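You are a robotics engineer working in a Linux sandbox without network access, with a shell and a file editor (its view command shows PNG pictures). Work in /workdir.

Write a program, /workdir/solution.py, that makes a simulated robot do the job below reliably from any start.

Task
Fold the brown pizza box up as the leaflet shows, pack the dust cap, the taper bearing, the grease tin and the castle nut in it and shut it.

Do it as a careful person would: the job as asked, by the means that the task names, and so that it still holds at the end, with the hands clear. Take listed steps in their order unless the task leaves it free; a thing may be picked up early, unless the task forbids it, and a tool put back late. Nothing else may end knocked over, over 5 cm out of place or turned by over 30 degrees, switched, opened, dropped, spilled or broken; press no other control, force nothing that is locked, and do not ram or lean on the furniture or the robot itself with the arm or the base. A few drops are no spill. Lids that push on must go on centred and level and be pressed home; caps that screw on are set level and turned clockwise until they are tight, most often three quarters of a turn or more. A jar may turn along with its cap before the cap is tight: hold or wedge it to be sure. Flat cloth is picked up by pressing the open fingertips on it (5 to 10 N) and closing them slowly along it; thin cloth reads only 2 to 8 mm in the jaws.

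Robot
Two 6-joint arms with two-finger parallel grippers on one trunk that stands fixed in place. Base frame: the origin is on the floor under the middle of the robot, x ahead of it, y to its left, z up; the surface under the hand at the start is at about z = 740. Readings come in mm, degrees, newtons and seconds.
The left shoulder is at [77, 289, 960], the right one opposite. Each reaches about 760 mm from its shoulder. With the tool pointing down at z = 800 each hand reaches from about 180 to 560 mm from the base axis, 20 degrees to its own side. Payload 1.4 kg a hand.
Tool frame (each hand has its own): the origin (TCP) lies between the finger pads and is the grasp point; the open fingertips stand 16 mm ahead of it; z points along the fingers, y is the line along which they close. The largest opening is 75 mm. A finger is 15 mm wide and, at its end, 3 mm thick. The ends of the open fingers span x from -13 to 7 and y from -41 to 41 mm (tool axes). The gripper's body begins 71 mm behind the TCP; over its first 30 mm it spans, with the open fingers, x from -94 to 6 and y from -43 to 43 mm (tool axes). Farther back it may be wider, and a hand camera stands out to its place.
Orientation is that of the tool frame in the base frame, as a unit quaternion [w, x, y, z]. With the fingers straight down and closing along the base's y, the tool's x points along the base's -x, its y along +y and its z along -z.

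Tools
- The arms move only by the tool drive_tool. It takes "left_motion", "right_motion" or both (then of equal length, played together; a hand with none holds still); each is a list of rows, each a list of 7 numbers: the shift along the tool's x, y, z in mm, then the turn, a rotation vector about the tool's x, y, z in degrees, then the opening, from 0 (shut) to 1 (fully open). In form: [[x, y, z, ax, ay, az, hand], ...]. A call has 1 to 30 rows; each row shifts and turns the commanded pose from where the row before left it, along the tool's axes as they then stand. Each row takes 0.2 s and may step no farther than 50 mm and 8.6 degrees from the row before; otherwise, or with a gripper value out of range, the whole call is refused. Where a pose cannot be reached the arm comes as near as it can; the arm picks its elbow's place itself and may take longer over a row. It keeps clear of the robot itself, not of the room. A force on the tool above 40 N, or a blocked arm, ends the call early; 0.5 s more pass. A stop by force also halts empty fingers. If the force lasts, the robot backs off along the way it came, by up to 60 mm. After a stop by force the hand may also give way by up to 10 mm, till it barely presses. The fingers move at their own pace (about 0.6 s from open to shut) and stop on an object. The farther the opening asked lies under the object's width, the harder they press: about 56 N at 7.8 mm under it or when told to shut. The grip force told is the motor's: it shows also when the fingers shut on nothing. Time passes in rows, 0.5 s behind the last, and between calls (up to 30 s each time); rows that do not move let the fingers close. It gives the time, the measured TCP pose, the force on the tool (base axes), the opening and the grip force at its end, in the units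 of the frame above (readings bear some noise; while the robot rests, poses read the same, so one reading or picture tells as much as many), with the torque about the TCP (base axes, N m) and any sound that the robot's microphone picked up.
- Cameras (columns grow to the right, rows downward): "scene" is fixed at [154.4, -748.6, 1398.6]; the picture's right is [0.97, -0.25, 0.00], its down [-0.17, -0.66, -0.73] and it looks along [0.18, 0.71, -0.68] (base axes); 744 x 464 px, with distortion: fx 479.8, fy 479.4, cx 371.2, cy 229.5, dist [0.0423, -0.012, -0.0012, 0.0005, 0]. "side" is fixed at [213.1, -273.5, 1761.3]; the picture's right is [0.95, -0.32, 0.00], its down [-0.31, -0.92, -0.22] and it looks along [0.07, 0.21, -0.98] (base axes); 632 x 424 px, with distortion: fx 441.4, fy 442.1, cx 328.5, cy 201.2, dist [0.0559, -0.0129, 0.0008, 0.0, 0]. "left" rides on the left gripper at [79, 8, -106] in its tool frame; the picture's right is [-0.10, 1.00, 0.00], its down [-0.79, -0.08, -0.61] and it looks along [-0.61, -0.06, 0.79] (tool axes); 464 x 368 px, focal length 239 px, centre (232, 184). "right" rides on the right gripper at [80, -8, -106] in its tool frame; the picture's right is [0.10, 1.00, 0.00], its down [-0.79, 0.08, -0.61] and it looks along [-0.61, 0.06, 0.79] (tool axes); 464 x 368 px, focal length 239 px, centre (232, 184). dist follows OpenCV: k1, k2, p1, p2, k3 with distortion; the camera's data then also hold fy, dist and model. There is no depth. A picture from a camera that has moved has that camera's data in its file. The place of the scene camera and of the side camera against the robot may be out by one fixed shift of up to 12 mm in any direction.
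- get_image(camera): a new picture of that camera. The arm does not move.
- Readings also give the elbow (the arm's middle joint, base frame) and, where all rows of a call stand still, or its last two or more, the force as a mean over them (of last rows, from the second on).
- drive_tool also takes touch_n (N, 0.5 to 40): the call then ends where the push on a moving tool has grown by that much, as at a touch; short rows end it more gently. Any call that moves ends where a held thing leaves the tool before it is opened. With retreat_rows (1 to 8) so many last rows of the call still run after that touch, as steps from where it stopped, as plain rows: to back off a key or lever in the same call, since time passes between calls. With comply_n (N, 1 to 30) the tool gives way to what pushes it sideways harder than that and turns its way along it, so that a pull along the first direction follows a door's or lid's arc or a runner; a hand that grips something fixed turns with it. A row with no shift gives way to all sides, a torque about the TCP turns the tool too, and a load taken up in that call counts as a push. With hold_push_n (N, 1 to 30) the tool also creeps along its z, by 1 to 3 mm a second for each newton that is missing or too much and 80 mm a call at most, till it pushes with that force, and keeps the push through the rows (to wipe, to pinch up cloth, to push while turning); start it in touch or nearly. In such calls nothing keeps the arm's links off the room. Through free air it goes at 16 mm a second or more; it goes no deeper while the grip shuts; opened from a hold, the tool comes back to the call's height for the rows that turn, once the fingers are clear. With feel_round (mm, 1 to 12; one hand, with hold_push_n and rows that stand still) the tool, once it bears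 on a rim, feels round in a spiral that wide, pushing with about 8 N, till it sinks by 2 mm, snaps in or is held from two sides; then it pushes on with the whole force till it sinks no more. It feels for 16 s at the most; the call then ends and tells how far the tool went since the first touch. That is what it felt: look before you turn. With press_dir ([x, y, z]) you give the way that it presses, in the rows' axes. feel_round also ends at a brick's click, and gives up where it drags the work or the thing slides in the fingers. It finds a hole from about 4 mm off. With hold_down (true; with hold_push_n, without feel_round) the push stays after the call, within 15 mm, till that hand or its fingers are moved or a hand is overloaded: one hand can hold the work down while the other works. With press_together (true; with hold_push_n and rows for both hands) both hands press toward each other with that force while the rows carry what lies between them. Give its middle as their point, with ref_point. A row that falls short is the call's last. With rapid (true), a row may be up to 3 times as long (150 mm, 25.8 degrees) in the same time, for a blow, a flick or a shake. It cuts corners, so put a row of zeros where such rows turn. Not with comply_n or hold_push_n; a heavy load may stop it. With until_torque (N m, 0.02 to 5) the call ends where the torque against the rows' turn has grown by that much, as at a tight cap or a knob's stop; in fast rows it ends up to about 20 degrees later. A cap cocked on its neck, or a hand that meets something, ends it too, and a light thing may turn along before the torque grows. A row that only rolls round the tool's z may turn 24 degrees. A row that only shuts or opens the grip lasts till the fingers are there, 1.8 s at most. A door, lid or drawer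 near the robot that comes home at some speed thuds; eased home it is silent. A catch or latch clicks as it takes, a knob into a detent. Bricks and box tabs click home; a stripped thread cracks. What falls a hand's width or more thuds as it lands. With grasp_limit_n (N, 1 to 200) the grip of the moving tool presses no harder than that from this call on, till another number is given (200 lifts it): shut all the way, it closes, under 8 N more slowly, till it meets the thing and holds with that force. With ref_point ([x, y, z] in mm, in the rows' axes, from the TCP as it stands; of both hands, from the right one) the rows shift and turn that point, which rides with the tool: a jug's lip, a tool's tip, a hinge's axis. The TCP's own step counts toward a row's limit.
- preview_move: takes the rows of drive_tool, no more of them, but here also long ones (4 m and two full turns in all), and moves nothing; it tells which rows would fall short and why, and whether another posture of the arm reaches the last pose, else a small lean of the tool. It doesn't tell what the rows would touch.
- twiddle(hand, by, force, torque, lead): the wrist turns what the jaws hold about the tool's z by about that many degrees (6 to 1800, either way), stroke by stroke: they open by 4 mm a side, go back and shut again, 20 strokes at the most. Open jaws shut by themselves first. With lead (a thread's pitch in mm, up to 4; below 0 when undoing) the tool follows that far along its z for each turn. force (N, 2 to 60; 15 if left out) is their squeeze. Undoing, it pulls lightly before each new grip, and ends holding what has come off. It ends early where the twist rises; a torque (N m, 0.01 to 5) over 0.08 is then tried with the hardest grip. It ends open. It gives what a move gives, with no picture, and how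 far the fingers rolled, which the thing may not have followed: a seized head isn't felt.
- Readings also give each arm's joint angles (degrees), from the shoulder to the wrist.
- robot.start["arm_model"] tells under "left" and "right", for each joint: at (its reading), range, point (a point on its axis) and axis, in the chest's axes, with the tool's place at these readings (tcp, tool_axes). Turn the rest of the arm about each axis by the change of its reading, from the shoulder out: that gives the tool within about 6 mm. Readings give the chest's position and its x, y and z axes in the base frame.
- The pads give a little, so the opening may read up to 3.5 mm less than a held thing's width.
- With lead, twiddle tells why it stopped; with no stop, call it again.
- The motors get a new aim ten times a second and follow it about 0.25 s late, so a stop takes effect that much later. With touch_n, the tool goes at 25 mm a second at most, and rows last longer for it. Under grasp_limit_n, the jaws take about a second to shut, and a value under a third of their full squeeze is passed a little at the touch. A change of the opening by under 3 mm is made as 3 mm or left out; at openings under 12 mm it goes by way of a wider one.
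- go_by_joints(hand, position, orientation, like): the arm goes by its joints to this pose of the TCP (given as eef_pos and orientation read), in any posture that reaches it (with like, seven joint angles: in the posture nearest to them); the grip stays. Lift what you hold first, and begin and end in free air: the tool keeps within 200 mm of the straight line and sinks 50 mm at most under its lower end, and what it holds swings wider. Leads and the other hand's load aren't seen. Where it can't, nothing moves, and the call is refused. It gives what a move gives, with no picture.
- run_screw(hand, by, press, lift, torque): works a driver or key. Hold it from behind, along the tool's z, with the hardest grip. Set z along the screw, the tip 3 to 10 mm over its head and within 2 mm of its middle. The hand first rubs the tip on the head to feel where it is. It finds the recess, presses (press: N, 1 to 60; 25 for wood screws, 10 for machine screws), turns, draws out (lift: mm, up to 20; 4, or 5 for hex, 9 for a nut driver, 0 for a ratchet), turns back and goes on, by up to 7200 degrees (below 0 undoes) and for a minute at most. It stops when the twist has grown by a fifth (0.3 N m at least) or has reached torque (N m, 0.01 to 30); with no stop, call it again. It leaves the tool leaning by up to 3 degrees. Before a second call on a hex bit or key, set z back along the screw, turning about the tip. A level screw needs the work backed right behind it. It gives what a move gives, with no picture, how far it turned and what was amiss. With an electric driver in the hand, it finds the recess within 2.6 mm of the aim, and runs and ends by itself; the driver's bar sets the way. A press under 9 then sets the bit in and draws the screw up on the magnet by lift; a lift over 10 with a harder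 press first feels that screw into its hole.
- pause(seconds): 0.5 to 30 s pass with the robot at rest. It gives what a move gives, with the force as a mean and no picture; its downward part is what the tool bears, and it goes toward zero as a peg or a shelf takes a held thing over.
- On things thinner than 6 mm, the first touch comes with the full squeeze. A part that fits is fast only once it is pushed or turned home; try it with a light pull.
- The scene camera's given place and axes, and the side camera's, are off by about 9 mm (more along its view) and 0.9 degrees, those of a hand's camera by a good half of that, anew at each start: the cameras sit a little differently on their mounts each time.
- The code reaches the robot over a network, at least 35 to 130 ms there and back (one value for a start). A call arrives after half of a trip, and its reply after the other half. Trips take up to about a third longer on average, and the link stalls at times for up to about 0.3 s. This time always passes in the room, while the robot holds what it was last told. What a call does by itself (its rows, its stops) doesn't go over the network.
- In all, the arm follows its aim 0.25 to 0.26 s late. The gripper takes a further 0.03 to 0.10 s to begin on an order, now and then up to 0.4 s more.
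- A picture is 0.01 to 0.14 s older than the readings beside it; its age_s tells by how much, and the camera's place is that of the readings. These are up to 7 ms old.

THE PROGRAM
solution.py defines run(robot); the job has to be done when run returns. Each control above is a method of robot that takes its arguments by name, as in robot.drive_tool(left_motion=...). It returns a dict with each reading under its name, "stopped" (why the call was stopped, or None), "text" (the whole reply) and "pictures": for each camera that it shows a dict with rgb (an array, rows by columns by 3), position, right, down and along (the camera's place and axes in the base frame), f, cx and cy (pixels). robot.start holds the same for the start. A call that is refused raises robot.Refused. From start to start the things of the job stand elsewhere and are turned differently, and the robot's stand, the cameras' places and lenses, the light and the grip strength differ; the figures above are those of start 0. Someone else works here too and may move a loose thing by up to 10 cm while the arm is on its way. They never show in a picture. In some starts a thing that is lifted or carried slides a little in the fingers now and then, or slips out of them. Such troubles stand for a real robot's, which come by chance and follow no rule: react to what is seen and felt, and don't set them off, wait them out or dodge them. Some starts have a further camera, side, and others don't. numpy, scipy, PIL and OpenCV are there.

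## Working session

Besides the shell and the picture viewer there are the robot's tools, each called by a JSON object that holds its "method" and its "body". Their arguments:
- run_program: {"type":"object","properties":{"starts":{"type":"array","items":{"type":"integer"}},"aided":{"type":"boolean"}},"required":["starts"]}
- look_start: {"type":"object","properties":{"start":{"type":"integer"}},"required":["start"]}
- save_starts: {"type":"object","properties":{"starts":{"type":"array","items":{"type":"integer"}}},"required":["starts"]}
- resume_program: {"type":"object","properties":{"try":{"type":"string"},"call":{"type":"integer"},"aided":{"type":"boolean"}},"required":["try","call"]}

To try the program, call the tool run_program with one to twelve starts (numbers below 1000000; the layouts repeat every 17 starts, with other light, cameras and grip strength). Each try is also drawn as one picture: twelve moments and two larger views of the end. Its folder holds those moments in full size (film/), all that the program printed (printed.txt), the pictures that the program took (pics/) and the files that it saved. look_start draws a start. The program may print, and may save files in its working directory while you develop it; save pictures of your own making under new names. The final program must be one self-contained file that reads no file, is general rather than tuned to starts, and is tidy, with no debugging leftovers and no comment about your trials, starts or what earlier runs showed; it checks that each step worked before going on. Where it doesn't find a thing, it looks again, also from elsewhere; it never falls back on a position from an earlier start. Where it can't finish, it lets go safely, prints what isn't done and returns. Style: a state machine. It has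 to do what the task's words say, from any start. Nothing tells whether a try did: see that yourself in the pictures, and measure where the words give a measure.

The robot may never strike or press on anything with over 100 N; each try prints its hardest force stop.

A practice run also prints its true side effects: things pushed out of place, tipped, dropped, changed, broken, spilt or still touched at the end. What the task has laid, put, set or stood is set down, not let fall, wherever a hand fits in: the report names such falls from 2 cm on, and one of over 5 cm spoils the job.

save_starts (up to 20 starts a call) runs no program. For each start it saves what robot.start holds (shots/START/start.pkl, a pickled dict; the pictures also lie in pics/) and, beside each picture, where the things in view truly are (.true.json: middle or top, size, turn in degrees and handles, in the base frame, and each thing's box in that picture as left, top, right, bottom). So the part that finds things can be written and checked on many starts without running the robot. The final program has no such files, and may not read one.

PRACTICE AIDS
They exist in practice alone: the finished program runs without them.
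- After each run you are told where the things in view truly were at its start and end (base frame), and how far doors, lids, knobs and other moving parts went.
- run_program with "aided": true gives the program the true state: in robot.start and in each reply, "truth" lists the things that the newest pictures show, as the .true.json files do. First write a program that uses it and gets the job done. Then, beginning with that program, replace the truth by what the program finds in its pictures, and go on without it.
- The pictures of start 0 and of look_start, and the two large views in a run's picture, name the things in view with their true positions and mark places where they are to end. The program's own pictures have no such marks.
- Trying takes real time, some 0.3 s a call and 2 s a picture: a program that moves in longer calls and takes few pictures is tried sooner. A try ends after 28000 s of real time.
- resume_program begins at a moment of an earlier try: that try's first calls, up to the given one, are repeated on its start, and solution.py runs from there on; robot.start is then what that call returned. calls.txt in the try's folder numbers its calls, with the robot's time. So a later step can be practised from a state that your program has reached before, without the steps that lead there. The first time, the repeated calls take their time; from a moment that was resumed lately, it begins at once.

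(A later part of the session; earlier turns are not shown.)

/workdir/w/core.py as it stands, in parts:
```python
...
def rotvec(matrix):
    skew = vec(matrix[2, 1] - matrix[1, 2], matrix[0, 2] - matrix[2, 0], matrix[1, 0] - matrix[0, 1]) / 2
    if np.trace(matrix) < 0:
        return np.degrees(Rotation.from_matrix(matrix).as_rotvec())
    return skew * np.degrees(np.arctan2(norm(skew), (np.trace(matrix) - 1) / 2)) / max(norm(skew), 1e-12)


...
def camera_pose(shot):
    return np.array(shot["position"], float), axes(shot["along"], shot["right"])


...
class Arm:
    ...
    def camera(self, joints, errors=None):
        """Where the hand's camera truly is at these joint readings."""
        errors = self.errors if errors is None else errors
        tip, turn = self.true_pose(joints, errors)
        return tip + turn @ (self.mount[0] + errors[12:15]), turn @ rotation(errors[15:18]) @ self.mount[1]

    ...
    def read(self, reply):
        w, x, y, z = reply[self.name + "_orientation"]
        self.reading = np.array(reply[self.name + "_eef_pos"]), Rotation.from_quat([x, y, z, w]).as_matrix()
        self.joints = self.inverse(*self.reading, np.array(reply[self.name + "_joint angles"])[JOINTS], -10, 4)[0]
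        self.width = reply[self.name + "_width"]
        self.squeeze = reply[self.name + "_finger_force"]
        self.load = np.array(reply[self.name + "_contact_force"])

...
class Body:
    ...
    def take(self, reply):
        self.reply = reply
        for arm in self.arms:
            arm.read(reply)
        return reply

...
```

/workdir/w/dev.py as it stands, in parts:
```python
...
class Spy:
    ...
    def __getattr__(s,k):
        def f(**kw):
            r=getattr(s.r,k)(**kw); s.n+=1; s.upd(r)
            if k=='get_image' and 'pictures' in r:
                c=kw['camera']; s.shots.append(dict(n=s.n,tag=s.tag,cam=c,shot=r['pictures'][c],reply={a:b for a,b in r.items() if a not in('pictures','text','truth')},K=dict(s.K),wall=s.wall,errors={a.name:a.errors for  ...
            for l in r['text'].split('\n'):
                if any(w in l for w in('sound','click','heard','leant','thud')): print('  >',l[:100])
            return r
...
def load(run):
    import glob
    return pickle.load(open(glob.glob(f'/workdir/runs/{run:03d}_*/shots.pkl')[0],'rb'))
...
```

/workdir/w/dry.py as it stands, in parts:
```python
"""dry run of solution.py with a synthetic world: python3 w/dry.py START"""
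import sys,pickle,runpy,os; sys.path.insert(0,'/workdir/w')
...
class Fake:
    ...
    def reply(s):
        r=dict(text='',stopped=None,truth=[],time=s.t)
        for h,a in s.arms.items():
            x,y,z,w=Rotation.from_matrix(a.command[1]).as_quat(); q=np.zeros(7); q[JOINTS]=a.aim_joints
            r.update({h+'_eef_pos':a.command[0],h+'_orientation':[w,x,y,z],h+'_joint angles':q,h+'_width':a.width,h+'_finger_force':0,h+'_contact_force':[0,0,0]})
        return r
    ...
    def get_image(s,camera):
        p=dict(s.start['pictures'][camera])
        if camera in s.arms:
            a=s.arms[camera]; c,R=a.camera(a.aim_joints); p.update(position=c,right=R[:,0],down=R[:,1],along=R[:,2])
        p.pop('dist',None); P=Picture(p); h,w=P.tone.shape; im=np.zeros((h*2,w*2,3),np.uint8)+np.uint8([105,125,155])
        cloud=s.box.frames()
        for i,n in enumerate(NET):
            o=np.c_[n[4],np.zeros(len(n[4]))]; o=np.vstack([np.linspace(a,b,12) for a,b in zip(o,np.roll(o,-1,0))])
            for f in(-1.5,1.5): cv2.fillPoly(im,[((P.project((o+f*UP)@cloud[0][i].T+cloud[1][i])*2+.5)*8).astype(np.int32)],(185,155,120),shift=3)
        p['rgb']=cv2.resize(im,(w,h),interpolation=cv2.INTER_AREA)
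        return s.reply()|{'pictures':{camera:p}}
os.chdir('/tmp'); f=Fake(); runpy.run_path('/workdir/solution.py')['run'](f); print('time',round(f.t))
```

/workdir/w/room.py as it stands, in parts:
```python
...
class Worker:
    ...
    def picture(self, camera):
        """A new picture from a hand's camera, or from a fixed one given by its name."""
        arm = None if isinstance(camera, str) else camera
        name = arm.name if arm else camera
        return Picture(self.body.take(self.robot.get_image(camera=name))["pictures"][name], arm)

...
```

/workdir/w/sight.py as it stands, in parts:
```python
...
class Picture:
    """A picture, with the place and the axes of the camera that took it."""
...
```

{"method": "run_program", "body": {"starts": [3,9,10,1,8,15], "aided": true}}

```text
start 3: the program ran to its end; ended at 5 s after 3 calls; force stops 0; side effects: none; picture: runs/064_start3/film.png
truly, at the start (base frame, mm): brown pizza box middle [530.0, -97.0, 741.0], turned 21.0 degrees; dust cap middle [521.0, -421.0, 749.0], turned -79.0 degrees; brown pizza box inside top [530.0, -95.0, 743.0], turned 21.0 degrees; taper bearing middle [678.0, -329.0, 749.0], turned 164.0 degrees; grease tin middle [432.0, 371.0, 749.0], turned -6.0 degrees; castle nut middle [602.0, 299.0, 749.0], turned 162.0 degrees; brown pizza box left side middle [428.0, -136.0, 741.0], turned to 0.0 degrees (shut 90.0, open 0.0); brown pizza box left front ear middle [470.0, -243.0, 741.0], turned to -0.0 degrees (shut 90.0, open 0.0); brown pizza box left back ear middle [387.0, -30.0, 741.0], turned to 0.0 degrees (shut 90.0, open 0.0); brown pizza box front wall middle [572.0, -204.0, 741.0], turned to -0.0 degrees (shut 90.0, open 0.0); brown pizza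 box wall top middle [582.0, -231.0, 741.0], turned to -0.0 degrees (shut 90.0, open 0.0); brown pizza box back wall middle [489.0, 10.0, 741.0], turned to -0.0 degrees (shut 90.0, open 0.0); brown pizza box inner wall middle [592.0, -257.0, 741.0], turned to -0.0 degrees (shut 90.0, open 0.0); brown pizza box left lid wing middle [356.0, 80.0, 741.0], turned to 0.0 degrees (shut 90.0, open 0.0); brown pizza box lid flap middle [412.0, 210.0, 741.0], turned to 0.0 degrees (shut 90.0, open 0.0); brown pizza box right side middle [633.0, -57.0, 741.0], turned to 0.0 degrees (shut 90.0, open 0.0)
truly, at the end (base frame, mm): brown pizza box middle [530.0, -97.0, 741.0], turned 21.0 degrees; dust cap middle [521.0, -421.0, 749.0], turned -79.0 degrees; brown pizza box inside top [530.0, -95.0, 743.0], turned 21.0 degrees; taper bearing middle [678.0, -329.0, 749.0], turned 164.0 degrees; grease tin middle [432.0, 371.0, 749.0], turned -6.0 degrees; castle nut middle [602.0, 299.0, 749.0], turned 162.0 degrees; brown pizza box lid flap middle [412.0, 210.0, 741.0], turned to 0.0 degrees (shut 90.0, open 0.0); brown pizza box left front ear middle [470.0, -243.0, 741.0], turned to -0.0 degrees (shut 90.0, open 0.0); brown pizza box left side middle [428.0, -136.0, 741.0], turned to 0.0 degrees (shut 90.0, open 0.0); brown pizza box left lid wing middle [356.0, 80.0, 741.0], turned to 0.0 degrees (shut 90.0, open 0.0); brown pizza box lid middle [450.0, 113.0, 741.0], turned to 0.0 degrees (shut 90.0, open 0.0); brown pizza box front wall middle [572.0, -204.0, 741.0], turned to -0.0 degrees (shut 90.0, open 0.0); brown pizza box wall top middle [582.0, -231.0, 741.0], turned to -0.0 degrees (shut 90.0, open 0.0); brown pizza box right lid wing middle [541.0, 151.0, 741.0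], turned to 0.0 degrees (shut 90.0, open 0.0); brown pizza box inner wall middle [592.0, -257.0, 741.0], turned to -0.0 degrees (shut 90.0, open 0.0); brown pizza box left back ear middle [387.0, -30.0, 741.0], turned to 0.0 degrees (shut 90.0, open 0.0)
truly, parts that move: brown pizza box left side turns from 90 (shut) to 0 (open) degrees: 0 at the start, 0 to 0 on the way, 0 at the end; brown pizza box left front ear turns from 90 (shut) to 0 (open) degrees: -0 at the start, -0 to -0 on the way, -0 at the end; brown pizza box left back ear turns from 90 (shut) to 0 (open) degrees: 0 at the start, 0 to 0 on the way, 0 at the end; brown pizza box front wall turns from 90 (shut) to 0 (open) degrees: -0 at the start, -0 to -0 on the way, -0 at the end; brown pizza box wall top turns from 90 (shut) to 0 (open) degrees: -0 at the start, -0 to -0 on the way, -0 at the end; brown pizza box back wall turns from 90 (shut) to 0 (open) degrees: -0 at the start, -0 to -0 on the way, -0 at the end; brown pizza box inner wall turns from 90 (shut) to 0 (open) degrees: -0 at the start, -0 to -0 on the way, -0 at the end; brown pizza box left lid wing turns from 90 (shut) to 0 (open) degrees: 0 at the start, 0 to 0 on the way, 0 at the end

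ERR KeyError('left_orientation') [('run', 8), ('find_blank', 93), ('picture', 79), ('take', 257), ('read', 187)]

start 9: the program ran to its end; ended at 6 s after 3 calls; force stops 0; side effects: none; picture: runs/064_start9/film.png
truly, at the start (base frame, mm): brown pizza box middle [346.0, 172.0, 741.0], turned -169.0 degrees; dust cap middle [241.0, -210.0, 749.0], turned 169.0 degrees; brown pizza box inside top [346.0, 170.0, 743.0], turned -169.0 degrees; taper bearing middle [474.0, -336.0, 749.0], turned 101.0 degrees; grease tin middle [405.0, 461.0, 749.0], turned 84.0 degrees; castle nut middle [460.0, 389.0, 749.0], turned 94.0 degrees; brown pizza box right lid wing middle [292.0, -71.0, 741.0], turned to 0.0 degrees (shut 90.0, open 0.0); brown pizza box front wall middle [324.0, 284.0, 741.0], turned to -0.0 degrees (shut 90.0, open 0.0); brown pizza box right back ear middle [260.0, 39.0, 741.0], turned to 0.0 degrees (shut 90.0, open 0.0); brown pizza box wall top middle [319.0, 313.0, 741.0], turned to -0.0 degrees (shut 90.0, open 0.0); brown pizza box left front ear middle [432.0, 305.0, 741.0], turned to -0.0 degrees (shut 90.0, open 0.0); brown pizza box inner wall middle [313.0, 341.0, 741.0], turned to 0.0 degrees (shut 90.0, open 0.0); brown pizza box left side middle [454.0, 193.0, 741.0], turned to 0.0 degrees (shut 90.0, open 0.0); brown pizza box lid middle [389.0, -48.0, 741.0], turned to 0.0 degrees (shut 90.0, open 0.0); brown pizza box back wall middle [368.0, 59.0, 741.0], turned to -0.0 degrees (shut 90.0, open 0.0); brown pizza box right front ear middle [217.0, 264.0, 741.0], turned to -0.0 degrees (shut 90.0, open 0.0)
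truly, at the end (base frame, mm): brown pizza box middle [346.0, 172.0, 741.0], turned -169.0 degrees; dust cap middle [241.0, -210.0, 749.0], turned 169.0 degrees; brown pizza box inside top [346.0, 170.0, 743.0], turned -169.0 degrees; taper bearing middle [474.0, -336.0, 749.0], turned 101.0 degrees; grease tin middle [405.0, 461.0, 749.0], turned 84.0 degrees; castle nut middle [460.0, 389.0, 749.0], turned 94.0 degrees; brown pizza box inner wall middle [313.0, 341.0, 741.0], turned to 0.0 degrees (shut 90.0, open 0.0); brown pizza box wall top middle [319.0, 313.0, 741.0], turned to -0.0 degrees (shut 90.0, open 0.0); brown pizza box front wall middle [324.0, 284.0, 741.0], turned to -0.0 degrees (shut 90.0, open 0.0); brown pizza box right front ear middle [217.0, 264.0, 741.0], turned to -0.0 degrees (shut 90.0, open 0.0); brown pizza box left front ear middle [432.0, 305.0, 741.0], turned to -0.0 degrees (shut 90.0, open 0.0); brown pizza box right side middle [238.0, 151.0, 741.0], turned to 0.0 degrees (shut 90.0, open 0.0); brown pizza box lid flap middle [408.0, -151.0, 741.0], turned to 0.0 degrees (shut 90.0, open 0.0); brown pizza box left side middle [454.0, 193.0, 741.0], turned to 0.0 degrees (shut 90.0, open 0.0); brown pizza box right lid wing middle [292.0, -71.0, 741.0], turned to 0.0 degrees (shut 90.0, open 0.0); brown pizza box back wall middle [368.0, 59.0, 741.0], turned to -0.0 degrees (shut 90.0, open 0.0)
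truly, parts that move: brown pizza box right lid wing turns from 90 (shut) to 0 (open) degrees: 0 at the start, 0 to 0 on the way, 0 at the end; brown pizza box front wall turns from 90 (shut) to 0 (open) degrees: -0 at the start, -0 to -0 on the way, -0 at the end; brown pizza box right back ear turns from 90 (shut) to 0 (open) degrees: 0 at the start, 0 to 0 on the way, 0 at the end; brown pizza box wall top turns from 90 (shut) to 0 (open) degrees: -0 at the start, -0 to -0 on the way, -0 at the end; brown pizza box left front ear turns from 90 (shut) to 0 (open) degrees: -0 at the start, -0 to -0 on the way, -0 at the end; brown pizza box inner wall turns from 90 (shut) to 0 (open) degrees: 0 at the start, 0 to 0 on the way, 0 at the end; brown pizza box left side turns from 90 (shut) to 0 (open) degrees: 0 at the start, 0 to 0 on the way, 0 at the end; brown pizza box lid turns from 90 (shut) to 0 (open) degrees: 0 at the start, 0 to 0 on the way, 0 at the end

ERR KeyError('left_orientation') [('run', 8), ('find_blank', 93), ('picture', 79), ('take', 257), ('read', 187)]

start 10: the program ran to its end; ended at 5 s after 3 calls; force stops 0; side effects: none; picture: runs/064_start10/film.png
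truly, at the start (base frame, mm): brown pizza box middle [290.0, -5.0, 741.0], turned 18.0 degrees; dust cap middle [380.0, -444.0, 749.0], turned 38.0 degrees; brown pizza box inside top [290.0, -3.0, 743.0], turned 18.0 degrees; taper bearing middle [220.0, -367.0, 749.0], turned -127.0 degrees; grease tin middle [408.0, 328.0, 749.0], turned 16.0 degrees; castle nut middle [522.0, 99.0, 749.0], turned 3.0 degrees; brown pizza box inner wall middle [343.0, -169.0, 741.0], turned to -0.0 degrees (shut 90.0, open 0.0); brown pizza box wall top middle [334.0, -141.0, 741.0], turned to -0.0 degrees (shut 90.0, open 0.0); brown pizza box front wall middle [325.0, -114.0, 741.0], turned to -0.0 degrees (shut 90.0, open 0.0); brown pizza box left front ear middle [221.0, -148.0, 741.0], turned to -0.0 degrees (shut 90.0, open 0.0); brown pizza box right front ear middle [430.0, -80.0, 741.0], turned to -0.0 degrees (shut 90.0, open 0.0); brown pizza box left side middle [186.0, -39.0, 741.0], turned to -0.0 degrees (shut 90.0, open 0.0); brown pizza box right side middle [394.0, 29.0, 741.0], turned to -0.0 degrees (shut 90.0, open 0.0); brown pizza box right lid wing middle [314.0, 242.0, 741.0], turned to 0.0 degrees (shut 90.0, open 0.0); brown pizza box lid flap middle [189.0, 308.0, 741.0], turned to 0.0 degrees (shut 90.0, open 0.0); brown pizza box lid middle [221.0, 209.0, 741.0], turned to -0.0 degrees (shut 90.0, open 0.0)
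truly, at the end (base frame, mm): brown pizza box middle [290.0, -5.0, 741.0], turned 18.0 degrees; dust cap middle [380.0, -444.0, 749.0], turned 38.0 degrees; brown pizza box inside top [290.0, -3.0, 743.0], turned 18.0 degrees; taper bearing middle [220.0, -367.0, 749.0], turned -127.0 degrees; grease tin middle [408.0, 328.0, 749.0], turned 16.0 degrees; castle nut middle [522.0, 99.0, 749.0], turned 3.0 degrees; brown pizza box right lid wing middle [314.0, 242.0, 741.0], turned to 0.0 degrees (shut 90.0, open 0.0); brown pizza box lid flap middle [189.0, 308.0, 741.0], turned to 0.0 degrees (shut 90.0, open 0.0); brown pizza box lid middle [221.0, 209.0, 741.0], turned to -0.0 degrees (shut 90.0, open 0.0); brown pizza box inner wall middle [343.0, -169.0, 741.0], turned to -0.0 degrees (shut 90.0, open 0.0); brown pizza box wall top middle [334.0, -141.0, 741.0], turned to -0.0 degrees (shut 90.0, open 0.0); brown pizza box left front ear middle [221.0, -148.0, 741.0], turned to -0.0 degrees (shut 90.0, open 0.0); brown pizza box right back ear middle [359.0, 138.0, 741.0], turned to 0.0 degrees (shut 90.0, open 0.0); brown pizza box front wall middle [325.0, -114.0, 741.0], turned to -0.0 degrees (shut 90.0, open 0.0); brown pizza box left lid wing middle [125.0, 181.0, 741.0], turned to 0.0 degrees (shut 90.0, open 0.0); brown pizza box back wall middle [255.0, 104.0, 741.0], turned to -0.0 degrees (shut 90.0, open 0.0)
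truly, parts that move: brown pizza box inner wall turns from 90 (shut) to 0 (open) degrees: -0 at the start, -0 to -0 on the way, -0 at the end; brown pizza box wall top turns from 90 (shut) to 0 (open) degrees: -0 at the start, -0 to -0 on the way, -0 at the end; brown pizza box front wall turns from 90 (shut) to 0 (open) degrees: -0 at the start, -0 to -0 on the way, -0 at the end; brown pizza box left front ear turns from 90 (shut) to 0 (open) degrees: -0 at the start, -0 to -0 on the way, -0 at the end; brown pizza box right front ear turns from 90 (shut) to 0 (open) degrees: -0 at the start, -0 to -0 on the way, -0 at the end; brown pizza box left side turns from 90 (shut) to 0 (open) degrees: -0 at the start, -0 to -0 on the way, -0 at the end; brown pizza box right side turns from 90 (shut) to 0 (open) degrees: -0 at the start, -0 to -0 on the way, -0 at the end; brown pizza box right lid wing turns from 90 (shut) to 0 (open) degrees: 0 at the start, 0 to 0 on the way, 0 at the end

ERR KeyError('left_orientation') [('run', 8), ('find_blank', 93), ('picture', 79), ('take', 257), ('read', 187)]

start 1: the program ran to its end; ended at 6 s after 3 calls; force stops 0; side effects: none; picture: runs/064_start1/film.png
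truly, at the start (base frame, mm): brown pizza box middle [509.0, 106.0, 741.0], turned -22.0 degrees; dust cap middle [426.0, -381.0, 749.0], turned 60.0 degrees; brown pizza box inside top [510.0, 108.0, 743.0], turned -22.0 degrees; taper bearing middle [372.0, -290.0, 749.0], turned -95.0 degrees; grease tin middle [276.0, 409.0, 749.0], turned -59.0 degrees; castle nut middle [406.0, 390.0, 749.0], turned 60.0 degrees; brown pizza box left side middle [408.0, 148.0, 741.0], turned to 0.0 degrees (shut 90.0, open 0.0); brown pizza box left back ear middle [451.0, 254.0, 741.0], turned to 0.0 degrees (shut 90.0, open 0.0); brown pizza box left front ear middle [364.0, 42.0, 741.0], turned to -0.0 degrees (shut 90.0, open 0.0); brown pizza box left lid wing middle [504.0, 355.0, 741.0], turned to 0.0 degrees (shut 90.0, open 0.0); brown pizza box back wall middle [553.0, 213.0, 741.0], turned to -0.0 degrees (shut 90.0, open 0.0); brown pizza box inner wall middle [444.0, -53.0, 741.0], turned to -0.0 degrees (shut 90.0, open 0.0); brown pizza box wall top middle [455.0, -27.0, 741.0], turned to -0.0 degrees (shut 90.0, open 0.0); brown pizza box front wall middle [466.0, 0.0, 741.0], turned to -0.0 degrees (shut 90.0, open 0.0); brown pizza box lid middle [594.0, 314.0, 741.0], turned to 0.0 degrees (shut 90.0, open 0.0); brown pizza box right side middle [611.0, 65.0, 741.0], turned to 0.0 degrees (shut 90.0, open 0.0)
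truly, at the end (base frame, mm): brown pizza box middle [509.0, 106.0, 741.0], turned -22.0 degrees; dust cap middle [426.0, -381.0, 749.0], turned 60.0 degrees; brown pizza box inside top [510.0, 108.0, 743.0], turned -22.0 degrees; taper bearing middle [372.0, -290.0, 749.0], turned -95.0 degrees; grease tin middle [276.0, 409.0, 749.0], turned -59.0 degrees; castle nut middle [406.0, 390.0, 749.0], turned 60.0 degrees; brown pizza box left back ear middle [451.0, 254.0, 741.0], turned to 0.0 degrees (shut 90.0, open 0.0); brown pizza box left lid wing middle [504.0, 355.0, 741.0], turned to 0.0 degrees (shut 90.0, open 0.0); brown pizza box left side middle [408.0, 148.0, 741.0], turned to 0.0 degrees (shut 90.0, open 0.0); brown pizza box back wall middle [553.0, 213.0, 741.0], turned to -0.0 degrees (shut 90.0, open 0.0); brown pizza box left front ear middle [364.0, 42.0, 741.0], turned to -0.0 degrees (shut 90.0, open 0.0); brown pizza box lid middle [594.0, 314.0, 741.0], turned to 0.0 degrees (shut 90.0, open 0.0); brown pizza box inner wall middle [444.0, -53.0, 741.0], turned to -0.0 degrees (shut 90.0, open 0.0); brown pizza box wall top middle [455.0, -27.0, 741.0], turned to -0.0 degrees (shut 90.0, open 0.0); brown pizza box lid flap middle [634.0, 411.0, 741.0], turned to 0.0 degrees (shut 90.0, open 0.0); brown pizza box front wall middle [466.0, 0.0, 741.0], turned to -0.0 degrees (shut 90.0, open 0.0)
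truly, parts that move: brown pizza box left side turns from 90 (shut) to 0 (open) degrees: 0 at the start, 0 to 0 on the way, 0 at the end; brown pizza box left back ear turns from 90 (shut) to 0 (open) degrees: 0 at the start, 0 to 0 on the way, 0 at the end; brown pizza box left front ear turns from 90 (shut) to 0 (open) degrees: -0 at the start, -0 to -0 on the way, -0 at the end; brown pizza box left lid wing turns from 90 (shut) to 0 (open) degrees: 0 at the start, 0 to 0 on the way, 0 at the end; brown pizza box back wall turns from 90 (shut) to 0 (open) degrees: -0 at the start, -0 to -0 on the way, -0 at the end; brown pizza box inner wall turns from 90 (shut) to 0 (open) degrees: -0 at the start, -0 to -0 on the way, -0 at the end; brown pizza box wall top turns from 90 (shut) to 0 (open) degrees: -0 at the start, -0 to -0 on the way, -0 at the end; brown pizza box front wall turns from 90 (shut) to 0 (open) degrees: -0 at the start, -0 to -0 on the way, -0 at the end

ERR KeyError('left_orientation') [('run', 8), ('find_blank', 93), ('picture', 79), ('take', 257), ('read', 187)]

start 8: the program ran to its end; ended at 7 s after 3 calls; force stops 0; side effects: none; picture: runs/064_start8/film.png
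truly, at the start (base frame, mm): brown pizza box middle [310.0, 134.0, 741.0], turned 6.0 degrees; dust cap middle [244.0, -224.0, 749.0], turned -77.0 degrees; brown pizza box inside top [310.0, 135.0, 743.0], turned 6.0 degrees; taper bearing middle [537.0, -282.0, 749.0], turned 155.0 degrees; grease tin middle [256.0, 552.0, 749.0], turned -93.0 degrees; castle nut middle [469.0, 321.0, 749.0], turned 14.0 degrees; brown pizza box wall top middle [325.0, -9.0, 741.0], turned to -0.0 degrees (shut 90.0, open 0.0); brown pizza box inner wall middle [329.0, -38.0, 741.0], turned to -0.0 degrees (shut 90.0, open 0.0); brown pizza box front wall middle [322.0, 19.0, 741.0], turned to -0.0 degrees (shut 90.0, open 0.0); brown pizza box left front ear middle [214.0, 8.0, 741.0], turned to -0.0 degrees (shut 90.0, open 0.0); brown pizza box right back ear middle [407.0, 259.0, 741.0], turned to 0.0 degrees (shut 90.0, open 0.0); brown pizza box right lid wing middle [385.0, 371.0, 741.0], turned to 0.0 degrees (shut 90.0, open 0.0); brown pizza box back wall middle [298.0, 248.0, 741.0], turned to -0.0 degrees (shut 90.0, open 0.0); brown pizza box lid middle [286.0, 357.0, 741.0], turned to 0.0 degrees (shut 90.0, open 0.0); brown pizza box left side middle [201.0, 122.0, 741.0], turned to 0.0 degrees (shut 90.0, open 0.0); brown pizza box right front ear middle [431.0, 31.0, 741.0], turned to -0.0 degrees (shut 90.0, open 0.0)
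truly, at the end (base frame, mm): brown pizza box middle [310.0, 134.0, 741.0], turned 6.0 degrees; dust cap middle [244.0, -224.0, 749.0], turned -77.0 degrees; brown pizza box inside top [310.0, 135.0, 743.0], turned 6.0 degrees; taper bearing middle [537.0, -282.0, 749.0], turned 155.0 degrees; grease tin middle [256.0, 552.0, 749.0], turned -93.0 degrees; castle nut middle [469.0, 321.0, 749.0], turned 14.0 degrees; brown pizza box lid middle [286.0, 357.0, 741.0], turned to 0.0 degrees (shut 90.0, open 0.0); brown pizza box back wall middle [298.0, 248.0, 741.0], turned to -0.0 degrees (shut 90.0, open 0.0); brown pizza box right lid wing middle [385.0, 371.0, 741.0], turned to 0.0 degrees (shut 90.0, open 0.0); brown pizza box left lid wing middle [187.0, 349.0, 741.0], turned to 0.0 degrees (shut 90.0, open 0.0); brown pizza box lid flap middle [275.0, 461.0, 741.0], turned to 0.0 degrees (shut 90.0, open 0.0); brown pizza box right back ear middle [407.0, 259.0, 741.0], turned to 0.0 degrees (shut 90.0, open 0.0); brown pizza box left back ear middle [189.0, 235.0, 741.0], turned to 0.0 degrees (shut 90.0, open 0.0); brown pizza box right side middle [419.0, 145.0, 741.0], turned to 0.0 degrees (shut 90.0, open 0.0); brown pizza box left side middle [201.0, 122.0, 741.0], turned to 0.0 degrees (shut 90.0, open 0.0); brown pizza box inner wall middle [329.0, -38.0, 741.0], turned to -0.0 degrees (shut 90.0, open 0.0)
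truly, parts that move: brown pizza box wall top turns from 90 (shut) to 0 (open) degrees: -0 at the start, -0 to -0 on the way, -0 at the end; brown pizza box inner wall turns from 90 (shut) to 0 (open) degrees: -0 at the start, -0 to -0 on the way, -0 at the end; brown pizza box front wall turns from 90 (shut) to 0 (open) degrees: -0 at the start, -0 to -0 on the way, -0 at the end; brown pizza box left front ear turns from 90 (shut) to 0 (open) degrees: -0 at the start, -0 to -0 on the way, -0 at the end; brown pizza box right back ear turns from 90 (shut) to 0 (open) degrees: 0 at the start, 0 to 0 on the way, 0 at the end; brown pizza box right lid wing turns from 90 (shut) to 0 (open) degrees: 0 at the start, 0 to 0 on the way, 0 at the end; brown pizza box back wall turns from 90 (shut) to 0 (open) degrees: -0 at the start, -0 to -0 on the way, -0 at the end; brown pizza box lid turns from 90 (shut) to 0 (open) degrees: 0 at the start, 0 to 0 on the way, 0 at the end

ERR KeyError('left_orientation') [('run', 8), ('find_blank', 93), ('picture', 79), ('take', 257), ('read', 187)]

start 15: the program ran to its end; ended at 6 s after 3 calls; force stops 0; side effects: none; picture: runs/064_start15/film.png
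truly, at the start (base frame, mm): brown pizza box middle [433.0, 36.0, 741.0], turned 8.0 degrees; dust cap middle [308.0, -211.0, 749.0], turned 71.0 degrees; brown pizza box inside top [433.0, 38.0, 743.0], turned 8.0 degrees; taper bearing middle [242.0, -6.0, 749.0], turned -170.0 degrees; grease tin middle [589.0, 337.0, 749.0], turned -11.0 degrees; castle nut middle [439.0, 486.0, 749.0], turned 51.0 degrees; brown pizza box left front ear middle [341.0, -93.0, 741.0], turned to -0.0 degrees (shut 90.0, open 0.0); brown pizza box lid middle [401.0, 258.0, 741.0], turned to 0.0 degrees (shut 90.0, open 0.0); brown pizza box lid flap middle [386.0, 362.0, 741.0], turned to 0.0 degrees (shut 90.0, open 0.0); brown pizza box left side middle [324.0, 21.0, 741.0], turned to 0.0 degrees (shut 90.0, open 0.0); brown pizza box left lid wing middle [302.0, 247.0, 741.0], turned to 0.0 degrees (shut 90.0, open 0.0); brown pizza box right lid wing middle [499.0, 275.0, 741.0], turned to 0.0 degrees (shut 90.0, open 0.0); brown pizza box front wall middle [449.0, -78.0, 741.0], turned to -0.0 degrees (shut 90.0, open 0.0); brown pizza box wall top middle [453.0, -106.0, 741.0], turned to -0.0 degrees (shut 90.0, open 0.0); brown pizza box inner wall middle [457.0, -134.0, 741.0], turned to -0.0 degrees (shut 90.0, open 0.0); brown pizza box back wall middle [417.0, 150.0, 741.0], turned to -0.0 degrees (shut 90.0, open 0.0)
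truly, at the end (base frame, mm): brown pizza box middle [433.0, 36.0, 741.0], turned 8.0 degrees; dust cap middle [308.0, -211.0, 749.0], turned 71.0 degrees; brown pizza box inside top [433.0, 38.0, 743.0], turned 8.0 degrees; taper bearing middle [242.0, -6.0, 749.0], turned -170.0 degrees; grease tin middle [589.0, 337.0, 749.0], turned -11.0 degrees; castle nut middle [439.0, 486.0, 749.0], turned 51.0 degrees; brown pizza box left lid wing middle [302.0, 247.0, 741.0], turned to 0.0 degrees (shut 90.0, open 0.0); brown pizza box lid flap middle [386.0, 362.0, 741.0], turned to 0.0 degrees (shut 90.0, open 0.0); brown pizza box lid middle [401.0, 258.0, 741.0], turned to 0.0 degrees (shut 90.0, open 0.0); brown pizza box left back ear middle [308.0, 134.0, 741.0], turned to 0.0 degrees (shut 90.0, open 0.0); brown pizza box right lid wing middle [499.0, 275.0, 741.0], turned to 0.0 degrees (shut 90.0, open 0.0); brown pizza box back wall middle [417.0, 150.0, 741.0], turned to -0.0 degrees (shut 90.0, open 0.0); brown pizza box left front ear middle [341.0, -93.0, 741.0], turned to -0.0 degrees (shut 90.0, open 0.0); brown pizza box inner wall middle [457.0, -134.0, 741.0], turned to -0.0 degrees (shut 90.0, open 0.0); brown pizza box wall top middle [453.0, -106.0, 741.0], turned to -0.0 degrees (shut 90.0, open 0.0); brown pizza box right back ear middle [525.0, 165.0, 741.0], turned to 0.0 degrees (shut 90.0, open 0.0)
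truly, parts that move: brown pizza box left front ear turns from 90 (shut) to 0 (open) degrees: -0 at the start, -0 to -0 on the way, -0 at the end; brown pizza box lid turns from 90 (shut) to 0 (open) degrees: 0 at the start, 0 to 0 on the way, 0 at the end; brown pizza box lid flap turns from 90 (shut) to 0 (open) degrees: 0 at the start, 0 to 0 on the way, 0 at the end; brown pizza box left side turns from 90 (shut) to 0 (open) degrees: 0 at the start, 0 to 0 on the way, 0 at the end; brown pizza box left lid wing turns from 90 (shut) to 0 (open) degrees: 0 at the start, 0 to 0 on the way, 0 at the end; brown pizza box right lid wing turns from 90 (shut) to 0 (open) degrees: 0 at the start, 0 to 0 on the way, 0 at the end; brown pizza box front wall turns from 90 (shut) to 0 (open) degrees: -0 at the start, -0 to -0 on the way, -0 at the end; brown pizza box wall top turns from 90 (shut) to 0 (open) degrees: -0 at the start, -0 to -0 on the way, -0 at the end

ERR KeyError('left_orientation') [('run', 8), ('find_blank', 93), ('picture', 79), ('take', 257), ('read', 187)]
```

```bash
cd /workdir
python3 - <<'EOF'
s=open('w/room.py').read()
s=s.replace('''Picture(self.body.take(self.robot.get_image(camera=name))["pictures"][name], arm)''','''Picture(self.robot.get_image(camera=name)["pictures"][name], arm)''')
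open('w/room.py','w').write(s)
s=open('w/dev.py').read()
s=s.replace("reply={a:b for a,b in r.items() if a not in('pictures','text','truth')}","reply={a:b for a,b in s.job.body.reply.items() if a not in('pictures','text','truth')}")
open('w/dev.py','w').write(s)
s=open('w/dry.py').read()
s=s.replace("return s.reply()|{'pictures':{camera:p}}","return dict(text='',truth=[],pictures={camera:p})")
open('w/dry.py','w').write(s)
EOF
python3 w/dry.py 3 | tail -3
```

```text
touch 39 8.0/0 3.0/0 0.0/0 -4.1/0 -8.0/0 -15.8/0
cpu 16
time 166
```

{"method": "run_program", "body": {"starts": [3], "aided": true}}

```text
start 3: the program ran to its end; ended at 176 s after 98 calls; force stops 0; side effects: none; picture: runs/065_start3/film.png
truly, at the start (base frame, mm): brown pizza box middle [530.0, -97.0, 741.0], turned 21.0 degrees; dust cap middle [521.0, -421.0, 749.0], turned -79.0 degrees; brown pizza box inside top [530.0, -95.0, 743.0], turned 21.0 degrees; taper bearing middle [678.0, -329.0, 749.0], turned 164.0 degrees; grease tin middle [432.0, 371.0, 749.0], turned -6.0 degrees; castle nut middle [602.0, 299.0, 749.0], turned 162.0 degrees; brown pizza box left side middle [428.0, -136.0, 741.0], turned to 0.0 degrees (shut 90.0, open 0.0); brown pizza box left front ear middle [470.0, -243.0, 741.0], turned to -0.0 degrees (shut 90.0, open 0.0); brown pizza box left back ear middle [387.0, -30.0, 741.0], turned to 0.0 degrees (shut 90.0, open 0.0); brown pizza box front wall middle [572.0, -204.0, 741.0], turned to -0.0 degrees (shut 90.0, open 0.0); brown pizza box wall top middle [582.0, -231.0, 741.0], turned to -0.0 degrees (shut 90.0, open 0.0); brown pizza box back wall middle [489.0, 10.0, 741.0], turned to -0.0 degrees (shut 90.0, open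 0.0); brown pizza box inner wall middle [592.0, -257.0, 741.0], turned to -0.0 degrees (shut 90.0, open 0.0); brown pizza box left lid wing middle [356.0, 80.0, 741.0], turned to 0.0 degrees (shut 90.0, open 0.0); brown pizza box lid flap middle [412.0, 210.0, 741.0], turned to 0.0 degrees (shut 90.0, open 0.0); brown pizza box right side middle [633.0, -57.0, 741.0], turned to 0.0 degrees (shut 90.0, open 0.0)
truly, at the end (base frame, mm): brown pizza box middle [530.0, -97.0, 742.0], turned 21.0 degrees; dust cap middle [521.0, -421.0, 749.0], turned -79.0 degrees; brown pizza box inside top [530.0, -95.0, 743.0], turned 21.0 degrees; taper bearing middle [678.0, -329.0, 749.0], turned 164.0 degrees; grease tin middle [432.0, 371.0, 749.0], turned -6.0 degrees; castle nut middle [602.0, 299.0, 749.0], turned 162.0 degrees; brown pizza box lid flap middle [412.0, 211.0, 742.0], turned to 0.0 degrees (shut 90.0, open 0.0); brown pizza box left back ear middle [387.0, -29.0, 742.0], turned to -0.0 degrees (shut 90.0, open 0.0); brown pizza box left side middle [428.0, -136.0, 742.0], turned to -0.0 degrees (shut 90.0, open 0.0); brown pizza box left lid wing middle [356.0, 80.0, 742.0], turned to 0.0 degrees (shut 90.0, open 0.0); brown pizza box lid middle [450.0, 113.0, 741.0], turned to 0.0 degrees (shut 90.0, open 0.0); brown pizza box left front ear middle [470.0, -243.0, 742.0], turned to 0.0 degrees (shut 90.0, open 0.0); brown pizza box back wall middle [489.0, 11.0, 742.0], turned to -0.0 degrees (shut 90.0, open 0.0); brown pizza box right lid wing middle [541.0, 152.0, 742.0], turned to 0.0 degrees (shut 90.0, open 0.0); brown pizza box front wall middle [572.0, -204.0, 742.0], turned to 0.0 degrees (shut 90.0, open 0.0); brown pizza box wall top middle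 [582.0, -231.0, 742.0], turned to 0.0 degrees (shut 90.0, open 0.0)
truly, parts that move: brown pizza box left side turns from 90 (shut) to 0 (open) degrees: 0 at the start, 0 to 0 on the way, -0 at the end; brown pizza box left front ear turns from 90 (shut) to 0 (open) degrees: -0 at the start, -0 to -0 on the way, 0 at the end; brown pizza box left back ear turns from 90 (shut) to 0 (open) degrees: 0 at the start, 0 to 0 on the way, -0 at the end; brown pizza box front wall turns from 90 (shut) to 0 (open) degrees: -0 at the start, -0 to -0 on the way, 0 at the end; brown pizza box wall top turns from 90 (shut) to 0 (open) degrees: -0 at the start, -0 to -0 on the way, 0 at the end; brown pizza box back wall turns from 90 (shut) to 0 (open) degrees: -0 at the start, -0 to -0 on the way, -0 at the end; brown pizza box inner wall turns from 90 (shut) to 0 (open) degrees: -0 at the start, -0 to -0 on the way, 0 at the end; brown pizza box left lid wing turns from 90 (shut) to 0 (open) degrees: 0 at the start, 0 to 0 on the way, 0 at the end
found [ 0. -3.  0.] -1 1
True 28 1.2 [-11.2   2.9   0. ] 0.1
[ 0.2  0.1  0.3  1.7  1.6 -3.7 -3.3 -2.2 -4.2  0.5 -0.4 -0.2  1.6  2.3 -0.9 -0.4 -0.6  0.1]
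touch 0 9.2/1 4.7/2 1.4/2 -2.2/-1 -3.3/2 -4.4/8
touch 39 9.2/2 3.7/1 1.4/2 -2.3/3 -3.5/5 -4.9/10
[ 0.   0.1  0.8  2.8 -0.   1.5  3.3  2.2 -5.8 -0.5 -0.8  0.  -1.5  9.  -1.3 -0.8  0.1 -0.1]

ERR Trouble('the right hand finds no free way to [519. -94. 757.]') [('run', 18), ('travel', 63)]
```

```bash
cd /workdir; cat > /tmp/v.py <<'EOF'
import sys; sys.path.insert(0,'/workdir/w')
from dev import *
D=load(65); S=[e for e in D['shots'] if e['tag']=='survey' and e['cam']!='scene']
ims=[e['shot']['rgb'][...,::-1] for e in S]; ims+=[ims[0]*0]*(-len(ims)%4)
cv2.imwrite('/workdir/w/o.png',np.vstack([np.hstack(ims[i:i+4]) for i in range(0,len(ims),4)]))
for e in D['shots'][4::5]:
    if e['cam'] in('left','right'):
        a=Arm(D['start'],e['cam']); a.read(e['reply']); c,R=a.camera(a.joints); c2,R2=camera_pose(e['shot']); print((c2-c)@R,rotvec(R.T@R2).round(2).tolist())
EOF
python3 /tmp/v.py
```

```text
[-0.7  0.2 -0. ] [0.0, -0.03, 0.04]
[-0.5 -0.5  0.4] [0.02, -0.0, -0.05]
[-0.5 -0.9 -1.3] [-0.01, -0.05, -0.01]
[-0.4 -0.5  0.2] [-0.03, 0.03, -0.01]
[-0.8 -0.6 -0.2] [0.12, 0.15, -0.01]
[-0.8 -1.  -0.2] [0.01, 0.1, -0.08]
[-0.1  0.   0. ] [0.06, -0.02, 0.05]
[-0.2 -0.1 -0.2] [-0.07, 0.03, -0.01]
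```

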